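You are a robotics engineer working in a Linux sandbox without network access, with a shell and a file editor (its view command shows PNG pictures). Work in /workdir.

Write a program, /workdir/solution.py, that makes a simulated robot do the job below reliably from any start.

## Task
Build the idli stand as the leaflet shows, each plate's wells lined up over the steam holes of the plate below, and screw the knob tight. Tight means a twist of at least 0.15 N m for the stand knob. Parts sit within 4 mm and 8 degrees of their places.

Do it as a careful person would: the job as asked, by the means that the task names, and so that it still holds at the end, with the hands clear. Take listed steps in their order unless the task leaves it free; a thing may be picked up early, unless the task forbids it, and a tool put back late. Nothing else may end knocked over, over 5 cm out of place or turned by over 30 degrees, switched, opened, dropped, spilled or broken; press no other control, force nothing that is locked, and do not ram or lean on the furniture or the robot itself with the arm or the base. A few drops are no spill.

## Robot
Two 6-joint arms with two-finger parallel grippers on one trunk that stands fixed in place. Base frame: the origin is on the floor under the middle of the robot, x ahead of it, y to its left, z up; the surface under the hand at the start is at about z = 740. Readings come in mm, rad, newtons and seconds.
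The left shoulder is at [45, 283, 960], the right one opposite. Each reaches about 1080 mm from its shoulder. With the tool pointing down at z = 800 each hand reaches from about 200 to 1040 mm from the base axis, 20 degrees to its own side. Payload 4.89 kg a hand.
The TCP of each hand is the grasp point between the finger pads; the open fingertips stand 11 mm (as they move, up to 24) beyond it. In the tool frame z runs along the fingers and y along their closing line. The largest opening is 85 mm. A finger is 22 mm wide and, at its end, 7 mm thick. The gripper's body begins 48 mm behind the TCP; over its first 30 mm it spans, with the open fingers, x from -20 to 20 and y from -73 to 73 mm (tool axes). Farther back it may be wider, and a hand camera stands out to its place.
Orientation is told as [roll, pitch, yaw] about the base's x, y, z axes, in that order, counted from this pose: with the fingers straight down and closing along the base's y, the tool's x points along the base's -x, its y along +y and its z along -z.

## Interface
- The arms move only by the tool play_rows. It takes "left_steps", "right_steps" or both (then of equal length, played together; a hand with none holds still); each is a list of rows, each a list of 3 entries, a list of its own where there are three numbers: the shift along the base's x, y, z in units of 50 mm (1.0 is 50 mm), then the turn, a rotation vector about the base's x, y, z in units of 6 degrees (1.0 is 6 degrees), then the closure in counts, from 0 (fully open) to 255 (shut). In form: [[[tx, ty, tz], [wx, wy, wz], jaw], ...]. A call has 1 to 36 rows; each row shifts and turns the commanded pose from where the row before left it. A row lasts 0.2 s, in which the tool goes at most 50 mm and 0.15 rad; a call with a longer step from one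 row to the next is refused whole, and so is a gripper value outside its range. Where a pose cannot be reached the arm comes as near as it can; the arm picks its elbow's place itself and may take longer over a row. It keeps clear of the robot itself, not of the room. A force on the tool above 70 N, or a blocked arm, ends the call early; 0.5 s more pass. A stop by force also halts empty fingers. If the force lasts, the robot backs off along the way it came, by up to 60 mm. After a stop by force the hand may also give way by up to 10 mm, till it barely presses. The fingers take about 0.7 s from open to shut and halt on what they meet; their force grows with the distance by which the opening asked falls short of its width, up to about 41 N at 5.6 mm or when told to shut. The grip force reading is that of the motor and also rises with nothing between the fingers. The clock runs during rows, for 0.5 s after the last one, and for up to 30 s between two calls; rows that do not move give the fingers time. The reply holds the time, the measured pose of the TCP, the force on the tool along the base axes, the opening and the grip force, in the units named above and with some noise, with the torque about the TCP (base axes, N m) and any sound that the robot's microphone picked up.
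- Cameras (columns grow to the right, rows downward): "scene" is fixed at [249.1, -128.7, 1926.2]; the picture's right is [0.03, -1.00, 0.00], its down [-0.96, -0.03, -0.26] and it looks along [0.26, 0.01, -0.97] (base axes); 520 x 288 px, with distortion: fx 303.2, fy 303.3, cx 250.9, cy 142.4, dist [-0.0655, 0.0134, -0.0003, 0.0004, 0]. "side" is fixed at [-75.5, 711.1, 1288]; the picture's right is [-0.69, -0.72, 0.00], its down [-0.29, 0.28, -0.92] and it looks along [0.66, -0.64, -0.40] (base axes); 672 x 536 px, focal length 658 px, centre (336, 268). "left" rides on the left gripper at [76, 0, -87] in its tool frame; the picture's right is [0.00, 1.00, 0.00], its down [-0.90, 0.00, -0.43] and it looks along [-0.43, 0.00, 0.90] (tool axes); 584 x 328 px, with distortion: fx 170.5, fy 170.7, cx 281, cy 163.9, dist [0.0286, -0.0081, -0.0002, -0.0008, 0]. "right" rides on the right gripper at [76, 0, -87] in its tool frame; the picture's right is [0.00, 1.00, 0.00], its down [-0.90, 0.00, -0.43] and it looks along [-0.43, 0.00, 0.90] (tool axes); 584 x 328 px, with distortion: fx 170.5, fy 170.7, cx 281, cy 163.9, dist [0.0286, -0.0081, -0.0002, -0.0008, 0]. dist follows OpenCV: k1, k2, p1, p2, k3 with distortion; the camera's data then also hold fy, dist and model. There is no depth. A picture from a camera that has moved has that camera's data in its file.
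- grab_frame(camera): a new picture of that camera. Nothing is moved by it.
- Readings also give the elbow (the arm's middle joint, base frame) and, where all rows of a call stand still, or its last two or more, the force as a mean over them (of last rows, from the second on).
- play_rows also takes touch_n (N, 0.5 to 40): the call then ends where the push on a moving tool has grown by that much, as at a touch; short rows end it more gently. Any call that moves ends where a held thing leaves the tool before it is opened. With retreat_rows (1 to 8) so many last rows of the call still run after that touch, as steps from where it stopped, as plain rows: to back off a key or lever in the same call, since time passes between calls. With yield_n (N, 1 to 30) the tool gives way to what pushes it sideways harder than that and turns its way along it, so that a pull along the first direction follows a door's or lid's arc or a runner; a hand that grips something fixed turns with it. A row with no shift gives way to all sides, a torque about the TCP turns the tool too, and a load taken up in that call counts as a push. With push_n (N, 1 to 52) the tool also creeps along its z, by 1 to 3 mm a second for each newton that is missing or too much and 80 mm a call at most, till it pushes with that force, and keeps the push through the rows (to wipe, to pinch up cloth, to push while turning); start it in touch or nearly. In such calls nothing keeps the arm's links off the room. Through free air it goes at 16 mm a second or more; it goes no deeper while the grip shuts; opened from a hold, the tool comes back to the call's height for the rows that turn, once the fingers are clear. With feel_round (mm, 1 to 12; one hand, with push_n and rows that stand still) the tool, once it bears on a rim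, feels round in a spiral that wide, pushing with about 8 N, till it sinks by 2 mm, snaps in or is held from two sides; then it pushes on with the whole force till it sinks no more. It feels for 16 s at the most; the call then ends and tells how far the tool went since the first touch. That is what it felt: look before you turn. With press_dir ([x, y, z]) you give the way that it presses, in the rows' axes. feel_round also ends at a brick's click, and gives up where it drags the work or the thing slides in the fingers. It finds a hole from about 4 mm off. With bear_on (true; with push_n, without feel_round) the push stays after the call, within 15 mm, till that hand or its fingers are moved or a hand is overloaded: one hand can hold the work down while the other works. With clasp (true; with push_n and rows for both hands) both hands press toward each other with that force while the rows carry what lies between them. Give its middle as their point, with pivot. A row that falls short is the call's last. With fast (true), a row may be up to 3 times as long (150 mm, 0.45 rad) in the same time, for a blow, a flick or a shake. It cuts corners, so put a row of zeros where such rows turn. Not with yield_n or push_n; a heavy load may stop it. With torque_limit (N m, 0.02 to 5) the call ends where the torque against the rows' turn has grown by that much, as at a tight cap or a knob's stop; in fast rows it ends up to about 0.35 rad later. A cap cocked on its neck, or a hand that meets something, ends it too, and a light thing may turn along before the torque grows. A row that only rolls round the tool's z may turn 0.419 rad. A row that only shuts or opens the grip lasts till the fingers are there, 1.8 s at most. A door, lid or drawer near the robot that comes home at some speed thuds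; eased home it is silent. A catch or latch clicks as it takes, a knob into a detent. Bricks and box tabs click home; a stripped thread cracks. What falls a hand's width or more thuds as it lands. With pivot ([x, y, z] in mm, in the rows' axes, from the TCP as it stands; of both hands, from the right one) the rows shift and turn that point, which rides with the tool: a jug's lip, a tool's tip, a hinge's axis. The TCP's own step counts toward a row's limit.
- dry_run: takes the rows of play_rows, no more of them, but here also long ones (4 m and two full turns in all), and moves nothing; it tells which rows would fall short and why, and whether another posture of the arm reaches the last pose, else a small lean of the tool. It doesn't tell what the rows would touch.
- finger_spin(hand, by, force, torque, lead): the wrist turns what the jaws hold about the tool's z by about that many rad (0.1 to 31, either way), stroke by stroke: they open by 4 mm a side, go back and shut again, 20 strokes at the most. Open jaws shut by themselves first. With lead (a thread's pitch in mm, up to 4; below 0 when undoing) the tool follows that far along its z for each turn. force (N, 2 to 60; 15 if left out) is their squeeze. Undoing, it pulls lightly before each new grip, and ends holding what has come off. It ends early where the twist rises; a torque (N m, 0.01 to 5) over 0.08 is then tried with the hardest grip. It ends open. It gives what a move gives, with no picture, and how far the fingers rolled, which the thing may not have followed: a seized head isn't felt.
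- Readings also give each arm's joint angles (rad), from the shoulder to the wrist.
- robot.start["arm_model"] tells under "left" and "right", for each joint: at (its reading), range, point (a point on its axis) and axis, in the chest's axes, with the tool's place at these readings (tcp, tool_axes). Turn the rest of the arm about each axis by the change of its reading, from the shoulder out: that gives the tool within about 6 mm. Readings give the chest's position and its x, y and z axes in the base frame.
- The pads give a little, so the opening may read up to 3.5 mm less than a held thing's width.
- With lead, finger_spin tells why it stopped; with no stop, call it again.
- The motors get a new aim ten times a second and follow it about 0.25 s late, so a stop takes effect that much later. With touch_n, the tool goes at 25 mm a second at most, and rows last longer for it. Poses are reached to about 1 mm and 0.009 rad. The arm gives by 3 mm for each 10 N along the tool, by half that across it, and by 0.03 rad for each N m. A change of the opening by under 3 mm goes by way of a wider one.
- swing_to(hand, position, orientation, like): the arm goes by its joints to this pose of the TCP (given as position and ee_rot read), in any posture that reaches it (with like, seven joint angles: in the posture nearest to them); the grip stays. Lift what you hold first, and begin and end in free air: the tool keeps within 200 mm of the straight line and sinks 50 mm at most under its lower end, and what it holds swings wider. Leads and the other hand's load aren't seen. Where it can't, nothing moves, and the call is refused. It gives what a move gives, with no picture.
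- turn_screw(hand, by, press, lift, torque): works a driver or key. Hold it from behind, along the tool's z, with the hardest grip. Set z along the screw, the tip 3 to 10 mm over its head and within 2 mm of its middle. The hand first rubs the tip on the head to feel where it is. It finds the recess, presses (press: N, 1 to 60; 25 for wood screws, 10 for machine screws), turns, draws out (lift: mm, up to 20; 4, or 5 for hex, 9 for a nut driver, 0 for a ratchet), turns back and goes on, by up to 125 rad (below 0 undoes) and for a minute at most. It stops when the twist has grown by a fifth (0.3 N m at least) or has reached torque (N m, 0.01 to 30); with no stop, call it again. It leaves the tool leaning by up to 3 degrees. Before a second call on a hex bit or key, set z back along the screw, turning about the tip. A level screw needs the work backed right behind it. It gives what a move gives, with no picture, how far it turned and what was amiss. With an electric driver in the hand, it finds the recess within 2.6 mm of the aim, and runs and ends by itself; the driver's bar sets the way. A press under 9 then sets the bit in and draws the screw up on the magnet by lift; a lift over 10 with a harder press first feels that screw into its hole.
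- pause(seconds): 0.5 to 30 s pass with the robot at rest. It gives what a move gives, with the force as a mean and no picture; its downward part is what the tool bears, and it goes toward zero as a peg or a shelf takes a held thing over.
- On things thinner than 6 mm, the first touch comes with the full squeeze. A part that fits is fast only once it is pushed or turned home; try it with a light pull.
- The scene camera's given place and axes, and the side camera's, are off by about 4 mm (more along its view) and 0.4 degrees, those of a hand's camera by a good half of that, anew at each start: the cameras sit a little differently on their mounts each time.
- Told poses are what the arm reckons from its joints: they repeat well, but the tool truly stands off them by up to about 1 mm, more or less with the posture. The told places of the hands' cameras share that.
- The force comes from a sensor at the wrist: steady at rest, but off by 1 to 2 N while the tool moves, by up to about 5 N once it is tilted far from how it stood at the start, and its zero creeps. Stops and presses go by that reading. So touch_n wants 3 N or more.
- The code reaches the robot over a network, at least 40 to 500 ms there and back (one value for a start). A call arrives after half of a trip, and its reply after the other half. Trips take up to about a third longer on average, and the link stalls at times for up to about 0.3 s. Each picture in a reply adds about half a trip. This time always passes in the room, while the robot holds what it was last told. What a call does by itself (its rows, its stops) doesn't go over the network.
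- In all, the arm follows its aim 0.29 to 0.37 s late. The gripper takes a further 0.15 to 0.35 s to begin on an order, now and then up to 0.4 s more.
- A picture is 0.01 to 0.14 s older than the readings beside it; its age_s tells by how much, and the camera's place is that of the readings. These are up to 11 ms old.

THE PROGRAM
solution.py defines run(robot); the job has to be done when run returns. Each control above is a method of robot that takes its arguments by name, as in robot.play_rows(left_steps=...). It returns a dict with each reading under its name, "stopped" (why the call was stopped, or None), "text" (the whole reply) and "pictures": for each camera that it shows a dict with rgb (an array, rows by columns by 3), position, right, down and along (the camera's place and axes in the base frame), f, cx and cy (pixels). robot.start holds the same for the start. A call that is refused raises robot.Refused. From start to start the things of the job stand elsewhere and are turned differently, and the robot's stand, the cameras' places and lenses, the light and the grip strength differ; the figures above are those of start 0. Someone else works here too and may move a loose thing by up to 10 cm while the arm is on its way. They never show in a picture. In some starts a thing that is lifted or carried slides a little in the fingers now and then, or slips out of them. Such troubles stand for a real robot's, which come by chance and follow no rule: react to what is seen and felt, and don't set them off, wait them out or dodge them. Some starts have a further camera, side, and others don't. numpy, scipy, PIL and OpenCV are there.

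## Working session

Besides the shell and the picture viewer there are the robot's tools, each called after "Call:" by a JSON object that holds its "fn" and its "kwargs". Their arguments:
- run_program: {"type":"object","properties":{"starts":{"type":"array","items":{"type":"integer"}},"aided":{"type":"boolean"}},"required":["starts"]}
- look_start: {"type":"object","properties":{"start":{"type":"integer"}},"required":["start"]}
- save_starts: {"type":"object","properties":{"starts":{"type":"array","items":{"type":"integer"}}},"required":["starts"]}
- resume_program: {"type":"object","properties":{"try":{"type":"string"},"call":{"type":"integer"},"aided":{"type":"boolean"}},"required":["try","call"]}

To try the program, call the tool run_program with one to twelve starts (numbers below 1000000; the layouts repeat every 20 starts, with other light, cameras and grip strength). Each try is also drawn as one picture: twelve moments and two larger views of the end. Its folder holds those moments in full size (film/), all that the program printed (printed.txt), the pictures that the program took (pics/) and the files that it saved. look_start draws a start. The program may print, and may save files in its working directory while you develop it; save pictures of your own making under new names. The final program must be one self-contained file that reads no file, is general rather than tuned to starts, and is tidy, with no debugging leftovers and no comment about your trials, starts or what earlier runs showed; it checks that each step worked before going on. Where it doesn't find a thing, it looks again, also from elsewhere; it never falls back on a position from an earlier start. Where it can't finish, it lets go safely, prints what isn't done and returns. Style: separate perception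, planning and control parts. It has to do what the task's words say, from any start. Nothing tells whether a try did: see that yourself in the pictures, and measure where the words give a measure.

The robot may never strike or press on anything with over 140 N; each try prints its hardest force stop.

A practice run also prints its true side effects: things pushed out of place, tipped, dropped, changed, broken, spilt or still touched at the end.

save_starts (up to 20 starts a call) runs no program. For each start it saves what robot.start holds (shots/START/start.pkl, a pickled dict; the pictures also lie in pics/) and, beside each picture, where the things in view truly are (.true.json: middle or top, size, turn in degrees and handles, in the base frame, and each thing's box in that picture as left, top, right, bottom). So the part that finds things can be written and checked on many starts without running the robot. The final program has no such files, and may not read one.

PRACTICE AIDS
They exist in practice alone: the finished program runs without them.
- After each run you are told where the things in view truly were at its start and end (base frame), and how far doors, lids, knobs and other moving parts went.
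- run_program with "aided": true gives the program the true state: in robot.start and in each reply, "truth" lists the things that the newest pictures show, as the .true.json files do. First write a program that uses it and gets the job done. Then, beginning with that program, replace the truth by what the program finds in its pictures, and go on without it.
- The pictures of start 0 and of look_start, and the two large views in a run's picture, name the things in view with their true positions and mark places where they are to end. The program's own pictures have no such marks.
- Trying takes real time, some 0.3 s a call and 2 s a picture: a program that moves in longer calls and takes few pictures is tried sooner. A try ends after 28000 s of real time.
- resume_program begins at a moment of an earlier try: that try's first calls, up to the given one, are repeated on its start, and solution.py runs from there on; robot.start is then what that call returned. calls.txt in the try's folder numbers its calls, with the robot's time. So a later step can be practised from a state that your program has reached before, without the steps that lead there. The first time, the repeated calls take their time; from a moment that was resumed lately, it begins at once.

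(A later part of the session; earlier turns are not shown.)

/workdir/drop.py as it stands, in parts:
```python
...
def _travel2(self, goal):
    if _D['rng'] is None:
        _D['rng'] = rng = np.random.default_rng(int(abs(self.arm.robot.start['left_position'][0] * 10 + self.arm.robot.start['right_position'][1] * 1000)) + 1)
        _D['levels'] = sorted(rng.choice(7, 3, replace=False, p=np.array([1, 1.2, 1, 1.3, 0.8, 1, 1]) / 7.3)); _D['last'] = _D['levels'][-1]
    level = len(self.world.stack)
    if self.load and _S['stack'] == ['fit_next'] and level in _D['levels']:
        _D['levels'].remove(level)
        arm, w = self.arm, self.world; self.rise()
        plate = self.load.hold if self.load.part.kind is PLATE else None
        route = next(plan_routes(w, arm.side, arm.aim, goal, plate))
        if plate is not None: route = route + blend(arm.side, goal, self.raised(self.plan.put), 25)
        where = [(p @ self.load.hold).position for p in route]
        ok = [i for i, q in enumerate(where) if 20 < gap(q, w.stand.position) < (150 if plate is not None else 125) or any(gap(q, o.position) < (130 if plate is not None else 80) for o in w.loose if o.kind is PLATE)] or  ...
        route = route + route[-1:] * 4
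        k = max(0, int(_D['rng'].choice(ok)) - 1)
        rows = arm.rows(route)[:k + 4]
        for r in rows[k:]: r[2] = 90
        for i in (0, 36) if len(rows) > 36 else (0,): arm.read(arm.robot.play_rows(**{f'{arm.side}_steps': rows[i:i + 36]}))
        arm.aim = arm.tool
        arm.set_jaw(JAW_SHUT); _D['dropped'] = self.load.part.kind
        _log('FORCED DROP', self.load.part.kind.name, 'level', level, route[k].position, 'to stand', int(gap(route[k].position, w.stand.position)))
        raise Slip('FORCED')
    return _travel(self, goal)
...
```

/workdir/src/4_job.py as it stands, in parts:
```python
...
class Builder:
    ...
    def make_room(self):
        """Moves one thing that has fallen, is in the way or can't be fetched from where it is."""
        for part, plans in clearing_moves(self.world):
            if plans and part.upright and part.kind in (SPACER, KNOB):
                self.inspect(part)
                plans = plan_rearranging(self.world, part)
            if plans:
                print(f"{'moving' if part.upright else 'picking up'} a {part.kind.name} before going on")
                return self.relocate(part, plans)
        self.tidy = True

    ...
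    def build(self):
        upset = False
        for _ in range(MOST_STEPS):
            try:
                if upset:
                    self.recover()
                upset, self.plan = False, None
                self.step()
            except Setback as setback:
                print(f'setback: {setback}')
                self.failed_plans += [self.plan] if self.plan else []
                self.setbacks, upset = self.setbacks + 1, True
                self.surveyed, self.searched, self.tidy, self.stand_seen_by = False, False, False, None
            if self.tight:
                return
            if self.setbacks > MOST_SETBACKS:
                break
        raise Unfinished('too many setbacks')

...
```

Call:
{"fn": "run_program", "kwargs": {"starts": [40,41,43,44,48,49,50,53,54,55,57,58], "aided": true}}

```text
start 40: the program ran to its end; ended at 1476 s after 1031 calls; force stops 0; side effects: none; picture: runs/021_start40/film.png
truly, at the start (base frame, mm): idli stand foot middle [421.0, -176.0, 811.0], turned -25.0 degrees; spacer middle [466.0, -582.0, 750.0], turned 72.0 degrees; four-well plate middle [688.0, 98.0, 754.0], turned -128.0 degrees; spacer middle [627.0, -498.0, 750.0], turned 119.0 degrees; four-well plate middle [653.0, -282.0, 754.0], turned -76.0 degrees; spacer middle [452.0, -372.0, 750.0], turned -176.0 degrees; four-well plate middle [769.0, 370.0, 754.0], turned 170.0 degrees; stand knob middle [819.0, -76.0, 753.0], turned -137.0 degrees
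truly, at the end (base frame, mm): idli stand foot middle [409.0, -188.0, 811.0], turned -25.0 degrees; four-well plate middle [409.0, -188.0, 814.0], turned -159.0 degrees; spacer middle [409.0, -187.0, 838.0], turned -7.0 degrees; four-well plate middle [409.0, -188.0, 774.0], turned -115.0 degrees; spacer middle [410.0, -187.0, 758.0], turned -135.0 degrees; four-well plate middle [769.0, 370.0, 754.0], turned 170.0 degrees; stand knob middle [819.0, -76.0, 753.0], turned -137.0 degrees
real s 2016 clock 1476.2

start 41: the program ran to its end; ended at 952 s after 651 calls; force stops 0; side effects: idli tier was dropped, not set down; idli tier was dropped, not set down; picture: runs/021_start41/film.png
truly, at the start (base frame, mm): idli stand foot middle [610.0, 304.0, 811.0], turned -152.0 degrees; spacer middle [780.0, -378.0, 750.0], turned -97.0 degrees; four-well plate middle [871.0, 115.0, 754.0], turned -63.0 degrees; spacer middle [651.0, -446.0, 750.0], turned -132.0 degrees; four-well plate middle [678.0, -204.0, 754.0], turned -88.0 degrees; spacer middle [601.0, -341.0, 750.0], turned -134.0 degrees; four-well plate middle [964.0, 431.0, 754.0], turned -104.0 degrees; stand knob middle [836.0, -147.0, 753.0], turned -70.0 degrees
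truly, at the end (base frame, mm): idli stand foot middle [609.0, 313.0, 811.0], turned -152.0 degrees; spacer middle [610.0, 312.0, 798.0], turned -34.0 degrees; four-well plate middle [609.0, 312.0, 774.0], turned -62.0 degrees; spacer middle [610.0, 313.0, 838.0], turned -69.0 degrees; four-well plate middle [610.0, 312.0, 854.0], turned -60.0 degrees; spacer middle [610.0, 313.0, 758.0], turned -91.0 degrees; four-well plate middle [610.0, 313.0, 814.0], turned -106.0 degrees; stand knob middle [609.0, 313.0, 887.0], turned -87.0 degrees
real s 1319 clock 951.8

start 43: the program ran to its end; ended at 1475 s after 965 calls; force stops 0; side effects: none; picture: runs/021_start43/film.png
truly, at the start (base frame, mm): idli stand foot middle [467.0, -17.0, 811.0], turned 173.0 degrees; spacer middle [678.0, -492.0, 750.0], turned 9.0 degrees; four-well plate middle [803.0, 110.0, 754.0], turned -5.0 degrees; spacer middle [467.0, -209.0, 750.0], turned 132.0 degrees; four-well plate middle [634.0, -283.0, 754.0], turned -37.0 degrees; spacer middle [794.0, -495.0, 750.0], turned 37.0 degrees; four-well plate middle [684.0, 388.0, 754.0], turned 172.0 degrees; stand knob middle [823.0, -362.0, 753.0], turned 122.0 degrees
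truly, at the end (base frame, mm): idli stand foot middle [468.0, -13.0, 811.0], turned 173.0 degrees; spacer middle [468.0, -13.0, 798.0], turned 48.0 degrees; four-well plate middle [468.0, -13.0, 814.0], turned -51.0 degrees; spacer middle [469.0, -13.0, 758.0], turned 122.0 degrees; four-well plate middle [468.0, -13.0, 774.0], turned -7.0 degrees; spacer middle [468.0, -13.0, 838.0], turned 157.0 degrees; four-well plate middle [684.0, 388.0, 754.0], turned 172.0 degrees; stand knob middle [823.0, -362.0, 753.0], turned 122.0 degrees
real s 1936 clock 1475.0

start 44: the program ran to its end; ended at 1455 s after 1160 calls; force stops 0; side effects: none; picture: runs/021_start44/film.png
truly, at the start (base frame, mm): idli stand foot middle [713.0, -79.0, 811.0], turned -104.0 degrees; spacer middle [842.0, -441.0, 750.0], turned -80.0 degrees; four-well plate middle [709.0, 168.0, 754.0], turned -95.0 degrees; spacer middle [514.0, -405.0, 750.0], turned 126.0 degrees; four-well plate middle [685.0, -322.0, 754.0], turned -105.0 degrees; spacer middle [864.0, -366.0, 750.0], turned 31.0 degrees; four-well plate middle [817.0, 427.0, 754.0], turned 21.0 degrees; stand knob middle [753.0, -486.0, 753.0], turned 173.0 degrees
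truly, at the end (base frame, mm): idli stand foot middle [714.0, -81.0, 811.0], turned -104.0 degrees; spacer middle [714.0, -81.0, 798.0], turned -53.0 degrees; four-well plate middle [714.0, -81.0, 814.0], turned -147.0 degrees; spacer middle [697.0, -170.0, 750.0], turned -117.0 degrees; four-well plate middle [714.0, -80.0, 774.0], turned -102.0 degrees; spacer middle [715.0, -81.0, 758.0], turned 54.0 degrees; four-well plate middle [817.0, 427.0, 754.0], turned 21.0 degrees; stand knob middle [753.0, -486.0, 753.0], turned 173.0 degrees
not done (a spacer is not to be found): fitting spacer, plate, knob and tightening the knob
real s 2040 clock 1455.2

start 48: the program ran to its end; ended at 806 s after 553 calls; force stops 0; side effects: none; picture: runs/021_start48/film.png
truly, at the start (base frame, mm): idli stand foot middle [649.0, -62.0, 811.0], turned -82.0 degrees; spacer middle [472.0, -368.0, 750.0], turned -93.0 degrees; four-well plate middle [704.0, 158.0, 754.0], turned 99.0 degrees; spacer middle [345.0, -301.0, 750.0], turned 60.0 degrees; four-well plate middle [648.0, -305.0, 754.0], turned -102.0 degrees; spacer middle [814.0, -391.0, 750.0], turned -21.0 degrees; four-well plate middle [808.0, 409.0, 754.0], turned -115.0 degrees; stand knob middle [814.0, -162.0, 753.0], turned -81.0 degrees
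truly, at the end (base frame, mm): idli stand foot middle [648.0, -67.0, 811.0], turned -82.0 degrees; spacer middle [647.0, -68.0, 838.0], turned 130.0 degrees; four-well plate middle [647.0, -68.0, 814.0], turned 143.0 degrees; spacer middle [648.0, -68.0, 798.0], turned 87.0 degrees; four-well plate middle [648.0, -68.0, 774.0], turned -83.0 degrees; spacer middle [648.0, -68.0, 758.0], turned -10.0 degrees; four-well plate middle [647.0, -68.0, 854.0], turned 99.0 degrees; stand knob middle [814.0, -162.0, 753.0], turned -81.0 degrees
real s 1089 clock 806.2

start 49: the program ran to its end; ended at 1203 s after 846 calls; force stops 0; side effects: none; picture: runs/021_start49/film.png
truly, at the start (base frame, mm): idli stand foot middle [460.0, -39.0, 811.0], turned -61.0 degrees; spacer middle [465.0, -326.0, 750.0], turned 174.0 degrees; four-well plate middle [566.0, 256.0, 754.0], turned 123.0 degrees; spacer middle [482.0, -412.0, 750.0], turned 0.0 degrees; four-well plate middle [663.0, -294.0, 754.0], turned -49.0 degrees; spacer middle [471.0, -279.0, 750.0], turned 2.0 degrees; four-well plate middle [881.0, 85.0, 754.0], turned -116.0 degrees; stand knob middle [792.0, -505.0, 753.0], turned -108.0 degrees; leaflet middle [944.0, -330.0, 873.0], turned -86.0 degrees
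truly, at the end (base frame, mm): idli stand foot middle [460.0, -40.0, 811.0], turned -61.0 degrees; spacer middle [459.0, -40.0, 798.0], turned 178.0 degrees; four-well plate middle [460.0, -40.0, 774.0], turned 119.0 degrees; spacer middle [459.0, -41.0, 838.0], turned 86.0 degrees; four-well plate middle [459.0, -41.0, 814.0], turned -13.0 degrees; spacer middle [460.0, -40.0, 758.0], turned 32.0 degrees; four-well plate middle [460.0, -40.0, 854.0], turned 123.0 degrees; stand knob middle [460.0, -40.0, 887.0], turned 91.0 degrees
real s 1625 clock 1203.2

start 50: the program ran to its end; ended at 1466 s after 822 calls; force stops 0; side effects: none; picture: runs/021_start50/film.png
truly, at the start (base frame, mm): idli stand foot middle [578.0, 42.0, 811.0], turned -99.0 degrees; spacer middle [676.0, -399.0, 750.0], turned 125.0 degrees; four-well plate middle [565.0, 255.0, 754.0], turned -80.0 degrees; spacer middle [541.0, -405.0, 750.0], turned -70.0 degrees; four-well plate middle [567.0, -192.0, 754.0], turned -77.0 degrees; spacer middle [409.0, -63.0, 750.0], turned 0.0 degrees; four-well plate middle [724.0, 507.0, 754.0], turned -142.0 degrees; stand knob middle [746.0, 64.0, 753.0], turned -158.0 degrees; leaflet middle [850.0, -220.0, 873.0], turned -89.0 degrees
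truly, at the end (base frame, mm): idli stand foot middle [578.0, 42.0, 811.0], turned -99.0 degrees; spacer middle [579.0, 42.0, 838.0], turned 164.0 degrees; four-well plate middle [578.0, 42.0, 774.0], turned -99.0 degrees; spacer middle [578.0, 42.0, 798.0], turned -55.0 degrees; four-well plate middle [579.0, 42.0, 814.0], turned -55.0 degrees; spacer middle [578.0, 42.0, 758.0], turned -5.0 degrees; four-well plate middle [579.0, 42.0, 854.0], turned 172.0 degrees; stand knob middle [578.0, 42.0, 887.0], turned -93.0 degrees
real s 1871 clock 1466.2

start 53: the program ran to its end; ended at 988 s after 690 calls; force stops 0; side effects: none; picture: runs/021_start53/film.png
truly, at the start (base frame, mm): idli stand foot middle [576.0, -55.0, 811.0], turned -180.0 degrees; spacer middle [592.0, -563.0, 750.0], turned -26.0 degrees; four-well plate middle [677.0, 161.0, 754.0], turned -101.0 degrees; spacer middle [756.0, -281.0, 750.0], turned 5.0 degrees; four-well plate middle [561.0, -327.0, 754.0], turned -96.0 degrees; spacer middle [705.0, -229.0, 750.0], turned 160.0 degrees; four-well plate middle [871.0, 397.0, 754.0], turned 78.0 degrees; stand knob middle [699.0, -486.0, 753.0], turned -49.0 degrees; leaflet middle [887.0, -452.0, 873.0], turned -90.0 degrees
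truly, at the end (base frame, mm): idli stand foot middle [576.0, -60.0, 811.0], turned 180.0 degrees; spacer middle [592.0, -563.0, 750.0], turned -26.0 degrees; four-well plate middle [576.0, -59.0, 774.0], turned -92.0 degrees; spacer middle [576.0, -59.0, 798.0], turned 59.0 degrees; four-well plate middle [576.0, -60.0, 814.0], turned -47.0 degrees; spacer middle [576.0, -59.0, 758.0], turned 39.0 degrees; four-well plate middle [871.0, 397.0, 754.0], turned 78.0 degrees; stand knob middle [699.0, -486.0, 753.0], turned -49.0 degrees
real s 1319 clock 987.8

start 54: the program ran to its end; ended at 897 s after 541 calls; force stops 0; side effects: idli tier was dropped, not set down; idli tier was dropped, not set down; picture: runs/021_start54/film.png
truly, at the start (base frame, mm): idli stand foot middle [530.0, -3.0, 811.0], turned 7.0 degrees; spacer middle [693.0, -433.0, 750.0], turned 32.0 degrees; four-well plate middle [730.0, 207.0, 754.0], turned -85.0 degrees; spacer middle [797.0, -316.0, 750.0], turned 93.0 degrees; four-well plate middle [624.0, -259.0, 754.0], turned -39.0 degrees; spacer middle [784.0, -461.0, 750.0], turned -155.0 degrees; four-well plate middle [834.0, 475.0, 754.0], turned -121.0 degrees; stand knob middle [803.0, -267.0, 753.0], turned -120.0 degrees
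truly, at the end (base frame, mm): idli stand foot middle [529.0, -3.0, 811.0], turned 8.0 degrees; spacer middle [528.0, -4.0, 798.0], turned 85.0 degrees; four-well plate middle [528.0, -4.0, 814.0], turned -128.0 degrees; spacer middle [528.0, -3.0, 758.0], turned 50.0 degrees; four-well plate middle [528.0, -4.0, 774.0], turned 8.0 degrees; spacer middle [528.0, -4.0, 838.0], turned -111.0 degrees; four-well plate middle [529.0, -3.0, 854.0], turned -171.0 degrees; stand knob middle [529.0, -3.0, 887.0], turned -16.0 degrees
real s 1207 clock 896.5

start 55: the program ran to its end; ended at 1100 s after 749 calls; force stops 0; side effects: none; picture: runs/021_start55/film.png
truly, at the start (base frame, mm): idli stand foot middle [642.0, -125.0, 811.0], turned -52.0 degrees; spacer middle [500.0, -249.0, 750.0], turned -128.0 degrees; four-well plate middle [494.0, 127.0, 754.0], turned 78.0 degrees; spacer middle [649.0, -577.0, 750.0], turned -100.0 degrees; four-well plate middle [437.0, -555.0, 754.0], turned -126.0 degrees; spacer middle [686.0, -343.0, 750.0], turned 172.0 degrees; four-well plate middle [794.0, 249.0, 754.0], turned 11.0 degrees; stand knob middle [750.0, -361.0, 753.0], turned -179.0 degrees
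truly, at the end (base frame, mm): idli stand foot middle [644.0, -132.0, 811.0], turned -52.0 degrees; four-well plate middle [644.0, -132.0, 774.0], turned 38.0 degrees; four-well plate middle [644.0, -132.0, 854.0], turned -51.0 degrees; spacer middle [644.0, -132.0, 798.0], turned -167.0 degrees; four-well plate middle [644.0, -132.0, 814.0], turned -7.0 degrees; stand knob middle [644.0, -132.0, 887.0], turned 172.0 degrees
real s 1530 clock 1099.5

start 57: the program ran to its end; ended at 951 s after 659 calls; force stops 0; side effects: none; picture: runs/021_start57/film.png
truly, at the start (base frame, mm): idli stand foot middle [515.0, -146.0, 811.0], turned -108.0 degrees; spacer middle [640.0, -468.0, 750.0], turned -73.0 degrees; four-well plate middle [465.0, 148.0, 754.0], turned -144.0 degrees; spacer middle [525.0, -604.0, 750.0], turned 60.0 degrees; four-well plate middle [489.0, -406.0, 754.0], turned -22.0 degrees; spacer middle [723.0, -264.0, 750.0], turned -134.0 degrees; four-well plate middle [781.0, 34.0, 754.0], turned 13.0 degrees; stand knob middle [726.0, -166.0, 753.0], turned -13.0 degrees; leaflet middle [865.0, -477.0, 873.0], turned -88.0 degrees
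truly, at the end (base frame, mm): idli stand foot middle [516.0, -142.0, 811.0], turned -108.0 degrees; spacer middle [516.0, -141.0, 798.0], turned -67.0 degrees; four-well plate middle [516.0, -141.0, 814.0], turned -154.0 degrees; spacer middle [516.0, -141.0, 838.0], turned -105.0 degrees; four-well plate middle [516.0, -142.0, 774.0], turned 72.0 degrees; spacer middle [516.0, -141.0, 758.0], turned 179.0 degrees; four-well plate middle [516.0, -141.0, 854.0], turned -108.0 degrees; stand knob middle [726.0, -166.0, 753.0], turned -13.0 degrees
real s 1337 clock 951.3

start 58: the program ran to its end; ended at 1263 s after 991 calls; force stops 0; side effects: idli tier was dropped, not set down; idli tier was dropped, not set down; picture: runs/021_start58/film.png
truly, at the start (base frame, mm): idli stand foot middle [489.0, 60.0, 811.0], turned 126.0 degrees; spacer middle [754.0, -434.0, 750.0], turned 156.0 degrees; four-well plate middle [755.0, 76.0, 754.0], turned 168.0 degrees; spacer middle [810.0, -266.0, 750.0], turned -82.0 degrees; four-well plate middle [516.0, -250.0, 754.0], turned -95.0 degrees; spacer middle [757.0, -153.0, 750.0], turned 63.0 degrees; four-well plate middle [735.0, 385.0, 754.0], turned 27.0 degrees; stand knob middle [681.0, -220.0, 753.0], turned -127.0 degrees; leaflet middle [962.0, -278.0, 873.0], turned -91.0 degrees
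truly, at the end (base frame, mm): idli stand foot middle [491.0, 56.0, 811.0], turned 127.0 degrees; spacer middle [491.0, 55.0, 838.0], turned -153.0 degrees; four-well plate middle [490.0, 56.0, 774.0], turned 125.0 degrees; spacer middle [490.0, 56.0, 798.0], turned -66.0 degrees; four-well plate middle [491.0, 56.0, 814.0], turned -10.0 degrees; spacer middle [490.0, 55.0, 758.0], turned -177.0 degrees; four-well plate middle [491.0, 56.0, 854.0], turned 36.0 degrees; stand knob middle [513.0, 18.0, 777.0], turned -142.0 degrees
not done (a knob is not to be found): fitting knob and tightening the knob
real s 1810 clock 1263.4
```

```bash
cd /workdir; for s in 41 54 58 40 43 48 49 50 53 55 57 44; do echo "=== $s"; grep -E 'FORCED DROP|OUTCOME|PRINT' runs/021_start$s/log.txt | grep -v -E 'setback: FORCED|fitted|real s|is built' | sed -E 's/^ *([0-9]+) +[0-9.]+ +[0-9]+ +/\1 /; s/PRINT //; s/ before going on//; s/stand \[.*//; s/FORCED DROP/DROP/; s/\.0//g; s/setback: //' | cut -c1-130 | tr '\n' '|'; echo; done
```

```text
=== 41
82 the spacer stuck on the rod|120 DROP plate level 1 [606.5 237.1 940.1] to stand 66|163 OUTCOME plate [(' plate', [600, 213, 757], 3, 100)] |163 picking up a plate|277 DROP plate level 3 [588.7 398.8 940.1] to stand 88|322 OUTCOME plate [(' plate', [589, 418, 772], 19, 107)] |322 picking up a plate|331 a part slipped out of the left hand|367 picking up a plate|505 DROP knob level 6 [670.5 170.7 940.1] to stand 154|538 OUTCOME knob [('d knob', [655, 200, 754], 65, 121)] |547 picking up a knob|573 picking up a knob|597 picking up a knob|
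=== 54
171 DROP plate level 3 [633.6 127.2 940.1] to stand 168|193 OUTCOME plate [(' plate', [646, 124, 762], 8, 173)] |205 picking up a plate|320 DROP plate level 5 [576.8  68.1 940.1] to stand 88|363 OUTCOME plate [(' plate', [623, 119, 781], 27, 154)] |363 picking up a plate|443 DROP knob level 6 [ 631.  -112.6  940.1] to stand 147|476 OUTCOME knob plain |487 picking up a knob|
=== 58
77 a part slipped out of the right hand|111 picking up a spacer|187 a part slipped out of the left hand|245 a part slipped out of the left hand|360 DROP plate level 3 [555.4 -47.8 939.8] to stand 123|394 OUTCOME plate [(' plate', [561, -59, 770], 19, 137)] |394 picking up a plate|451 a part slipped out of the right hand|524 turning the top plate, which is 5 degrees off|588 the plate has slid in the fingers|591 a part slipped out of the left hand|675 DROP knob level 6 [568.1 -70.4 939.8] to stand 148|747 OUTCOME knob [('d knob', [513, 18, 777], 91, 43)] |786 a knob is not to be found|887 a knob is not to be found|988 not done (a knob is not to be found): fitting knob and tightening the knob|
=== 40
111 DROP plate level 1 [ 456.9 -123.8  939.5] to stand 66|154 OUTCOME plate [(' plate', [488, -128, 759], 6, 95)] |154 picking up a plate|231 DROP spacer level 2 [ 490.6 -305.7  939.5] to stand 142|264 OUTCOME spacer plain |275 picking up a spacer|299 picking up a spacer|405 DROP spacer level 4 [ 466.4 -133.8  939.5] to stand 78|476 OUTCOME spacer [('spacer', [456, -169, 811], 90, 50)] |520 a spacer is not where it was|637 a spacer is not where it was|754 a spacer is not where it was|871 a spacer is not where it was|947 picking up a spacer|976 picking up a spacer|
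=== 43
81 DROP spacer level 0 [460.3 -85.3 940.1] to stand 72|115 OUTCOME spacer [('spacer', [468, -80, 754], 3, 64)] |124 a spacer is not where it was|154 a spacer is not where it was|297 picking up a spacer|439 DROP plate level 3 [514.4  37.3 940.1] to stand 66|482 OUTCOME plate [(' plate', [536, 68, 773], 20, 106)] |482 picking up a plate|561 DROP spacer level 4 [505.1 -80.6 940.1] to stand 74|632 OUTCOME spacer [('spacer', [496, -44, 814], 72, 40)] |687 picking up a spacer|703 a spacer is not where it was|822 picking up a spacer|848 picking up a spacer|856 a spacer is not where it was|888 picking up a spacer|920 turning the top plate, which is 7 degrees off|
=== 48
79 DROP spacer level 0 [ 569.2 -185.4  940.2] to stand 149|112 OUTCOME spacer plain |123 picking up a spacer|198 DROP plate level 1 [663.5 -20.2 940.2] to stand 44|241 OUTCOME plate plain |241 picking up a plate|255 a part slipped out of the left hand|442 DROP plate level 5 [678.5  -7.3 940.2] to stand 66|487 OUTCOME plate [(' plate', [740, 65, 780], 26, 160)] |487 picking up a plate|
=== 49
81 DROP spacer level 0 [ 459.1 -105.6  940. ] to stand 65|153 OUTCOME spacer [('spacer', [469, -86, 749], 90, 47)] |165 picking up a spacer|171 a spacer is not where it was|247 picking up a spacer|271 picking up a spacer|280 a part slipped out of the right hand|312 picking up a spacer|319 a part slipped out of the left hand|351 picking up a spacer|377 picking up a spacer|532 a part slipped out of the right hand|618 DROP plate level 5 [504.3   8.2 940. ] to stand 66|661 OUTCOME plate [(' plate', [517, 66, 801], 43, 120)] |661 picking up a plate|744 DROP knob level 6 [ 519.3 -135.   940. ] to stand 110|777 OUTCOME knob plain |786 picking up a knob|
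=== 50
76 the spacer is no longer under the hand|155 DROP spacer level 2 [ 546.7 -241.4  940. ] to stand 284|216 OUTCOME spacer [('spacer', [577, -240, 751], 90, 49)] |286 picking up a spacer|320 picking up a spacer|344 picking up a spacer|415 DROP plate level 3 [614.5 -90.  940. ] to stand 134|449 OUTCOME plate [(' plate', [618, -92, 772], 19, 139)] |449 picking up a plate|589 DROP knob level 6 [650.7  56.6 940. ] to stand 74|660 OUTCOME knob [('d knob', [626, 34, 858], 171, 47)] |701 picking up a knob|727 picking up a knob|752 picking up a knob|781 turning the top plate, which is 6 degrees off|
=== 53
79 DROP spacer level 0 [ 653.1 -174.1  939.5] to stand 136|150 OUTCOME spacer [('spacer', [607, -101, 749], 90, 53)] |159 picking up a spacer|166 a spacer is not where it was|256 picking up a spacer|265 a part slipped out of the right hand|352 picking up a spacer|381 picking up a spacer|454 a part slipped out of the left hand|526 turning the top plate, which is 4 degrees off|588 DROP plate level 3 [ 593.1 -192.1  939.5] to stand 130|622 OUTCOME plate [(' plate', [593, -190, 773], 21, 131)] |622 picking up a plate|
=== 55
111 DROP plate level 1 [636.2 -32.3 939.8] to stand 88|154 OUTCOME plate [(' plate', [637, -35, 757], 3, 102)] |154 picking up a plate|294 a part slipped out of the right hand|327 picking up a spacer|396 a part slipped out of the right hand|454 a part slipped out of the right hand|536 DROP knob level 6 [ 696.5 -261.2  939.8] to stand 141|569 OUTCOME knob plain |578 picking up a knob|604 picking up a knob|628 picking up a knob|637 a part slipped out of the right hand|670 picking up a knob|694 picking up a knob|
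=== 57
79 DROP spacer level 0 [ 610.1 -204.7  939.7] to stand 110|113 OUTCOME spacer plain |169 the plate has slid in the fingers|279 turning the top plate, which is 7 degrees off|302 the spacer is no longer under the hand|322 a part slipped out of the right hand|356 picking up a spacer|363 a part slipped out of the right hand|398 picking up a spacer|476 DROP plate level 5 [578.  -77.6 939.7] to stand 88|521 OUTCOME plate [(' plate', [579, -57, 803], 44, 105)] |521 picking up a plate|556 turning the top plate, which is 6 degrees off|595 the plate has slid in the fingers|
=== 44
136 DROP spacer level 2 [ 628.  -209.3  939.9] to stand 155|169 OUTCOME spacer [('spacer', [697, -170, 750], 180, 90)] |178 a spacer is not where it was|208 a spacer is not where it was|278 a spacer is not where it was|346 a spacer is not where it was|519 a part slipped out of the left hand|803 a spacer is not to be found|833 a spacer is not where it was|863 a spacer is not where it was|980 a spacer is not to be found|1010 a spacer is not where it was|1040 a spacer is not where it was|1157 not done (a spacer is not to be found): fitting spacer, plate, knob and tightening the knob|
```

```bash
cd /workdir && ls && cat build.sh && wc -l src/*.py && ls runs | tail -30
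```

```text
__pycache__
a.txt
b.txt
base.py
build.sh
debug.py
dev.py
drop.py
e1.py
e2.py
e3.py
e4.py
e5.py
e6.py
e7.py
e8.py
e9.py
ed.py
kin.py
lg.py
lg2.py
m1.py
m2.py
m3.py
mount0.npy
o1.txt
o2.txt
pics
runs
shots
slips.py
smoke.py
smoke2.py
sol_013.py
sol_016.py
solution.py
src
src_013
src_016
src_017
src_020
start0
t1.py
t10.py
t11.py
t12.py
t13.py
t14.py
t15.py
t16.py
t17.py
t18.py
t19.py
t2.py
t20.py
t21.py
t22.py
t23.py
t24.py
t25.pkl
t25.py
t26.py
t27.py
t3.py
t4.py
t5.py
t6.py
t7.py
t8.py
t9.py
tab.py
undef.py
vis.py
x.npy
cd /workdir; cat src/*.py > solution.py; if [ "$1" != final ]; then cat debug.py >> solution.py; fi; if [ "$1" = drop ]; then cat drop.py >> solution.py; fi; python3 -m py_compile solution.py && wc -l solution.py
   151 src/0_head.py
   555 src/1_perception.py
   524 src/2_planning.py
   132 src/3_control.py
   728 src/4_job.py
  2090 total
019_start47
019_start48
019_start49
019_start50
019_start52
019_start53
020_start40
020_start41
020_start42
020_start43
020_start44
020_start46
020_start47
020_start48
020_start49
020_start50
020_start52
020_start53
021_start40
021_start41
021_start43
021_start44
021_start48
021_start49
021_start50
021_start53
021_start54
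021_start55
021_start57
021_start58
```

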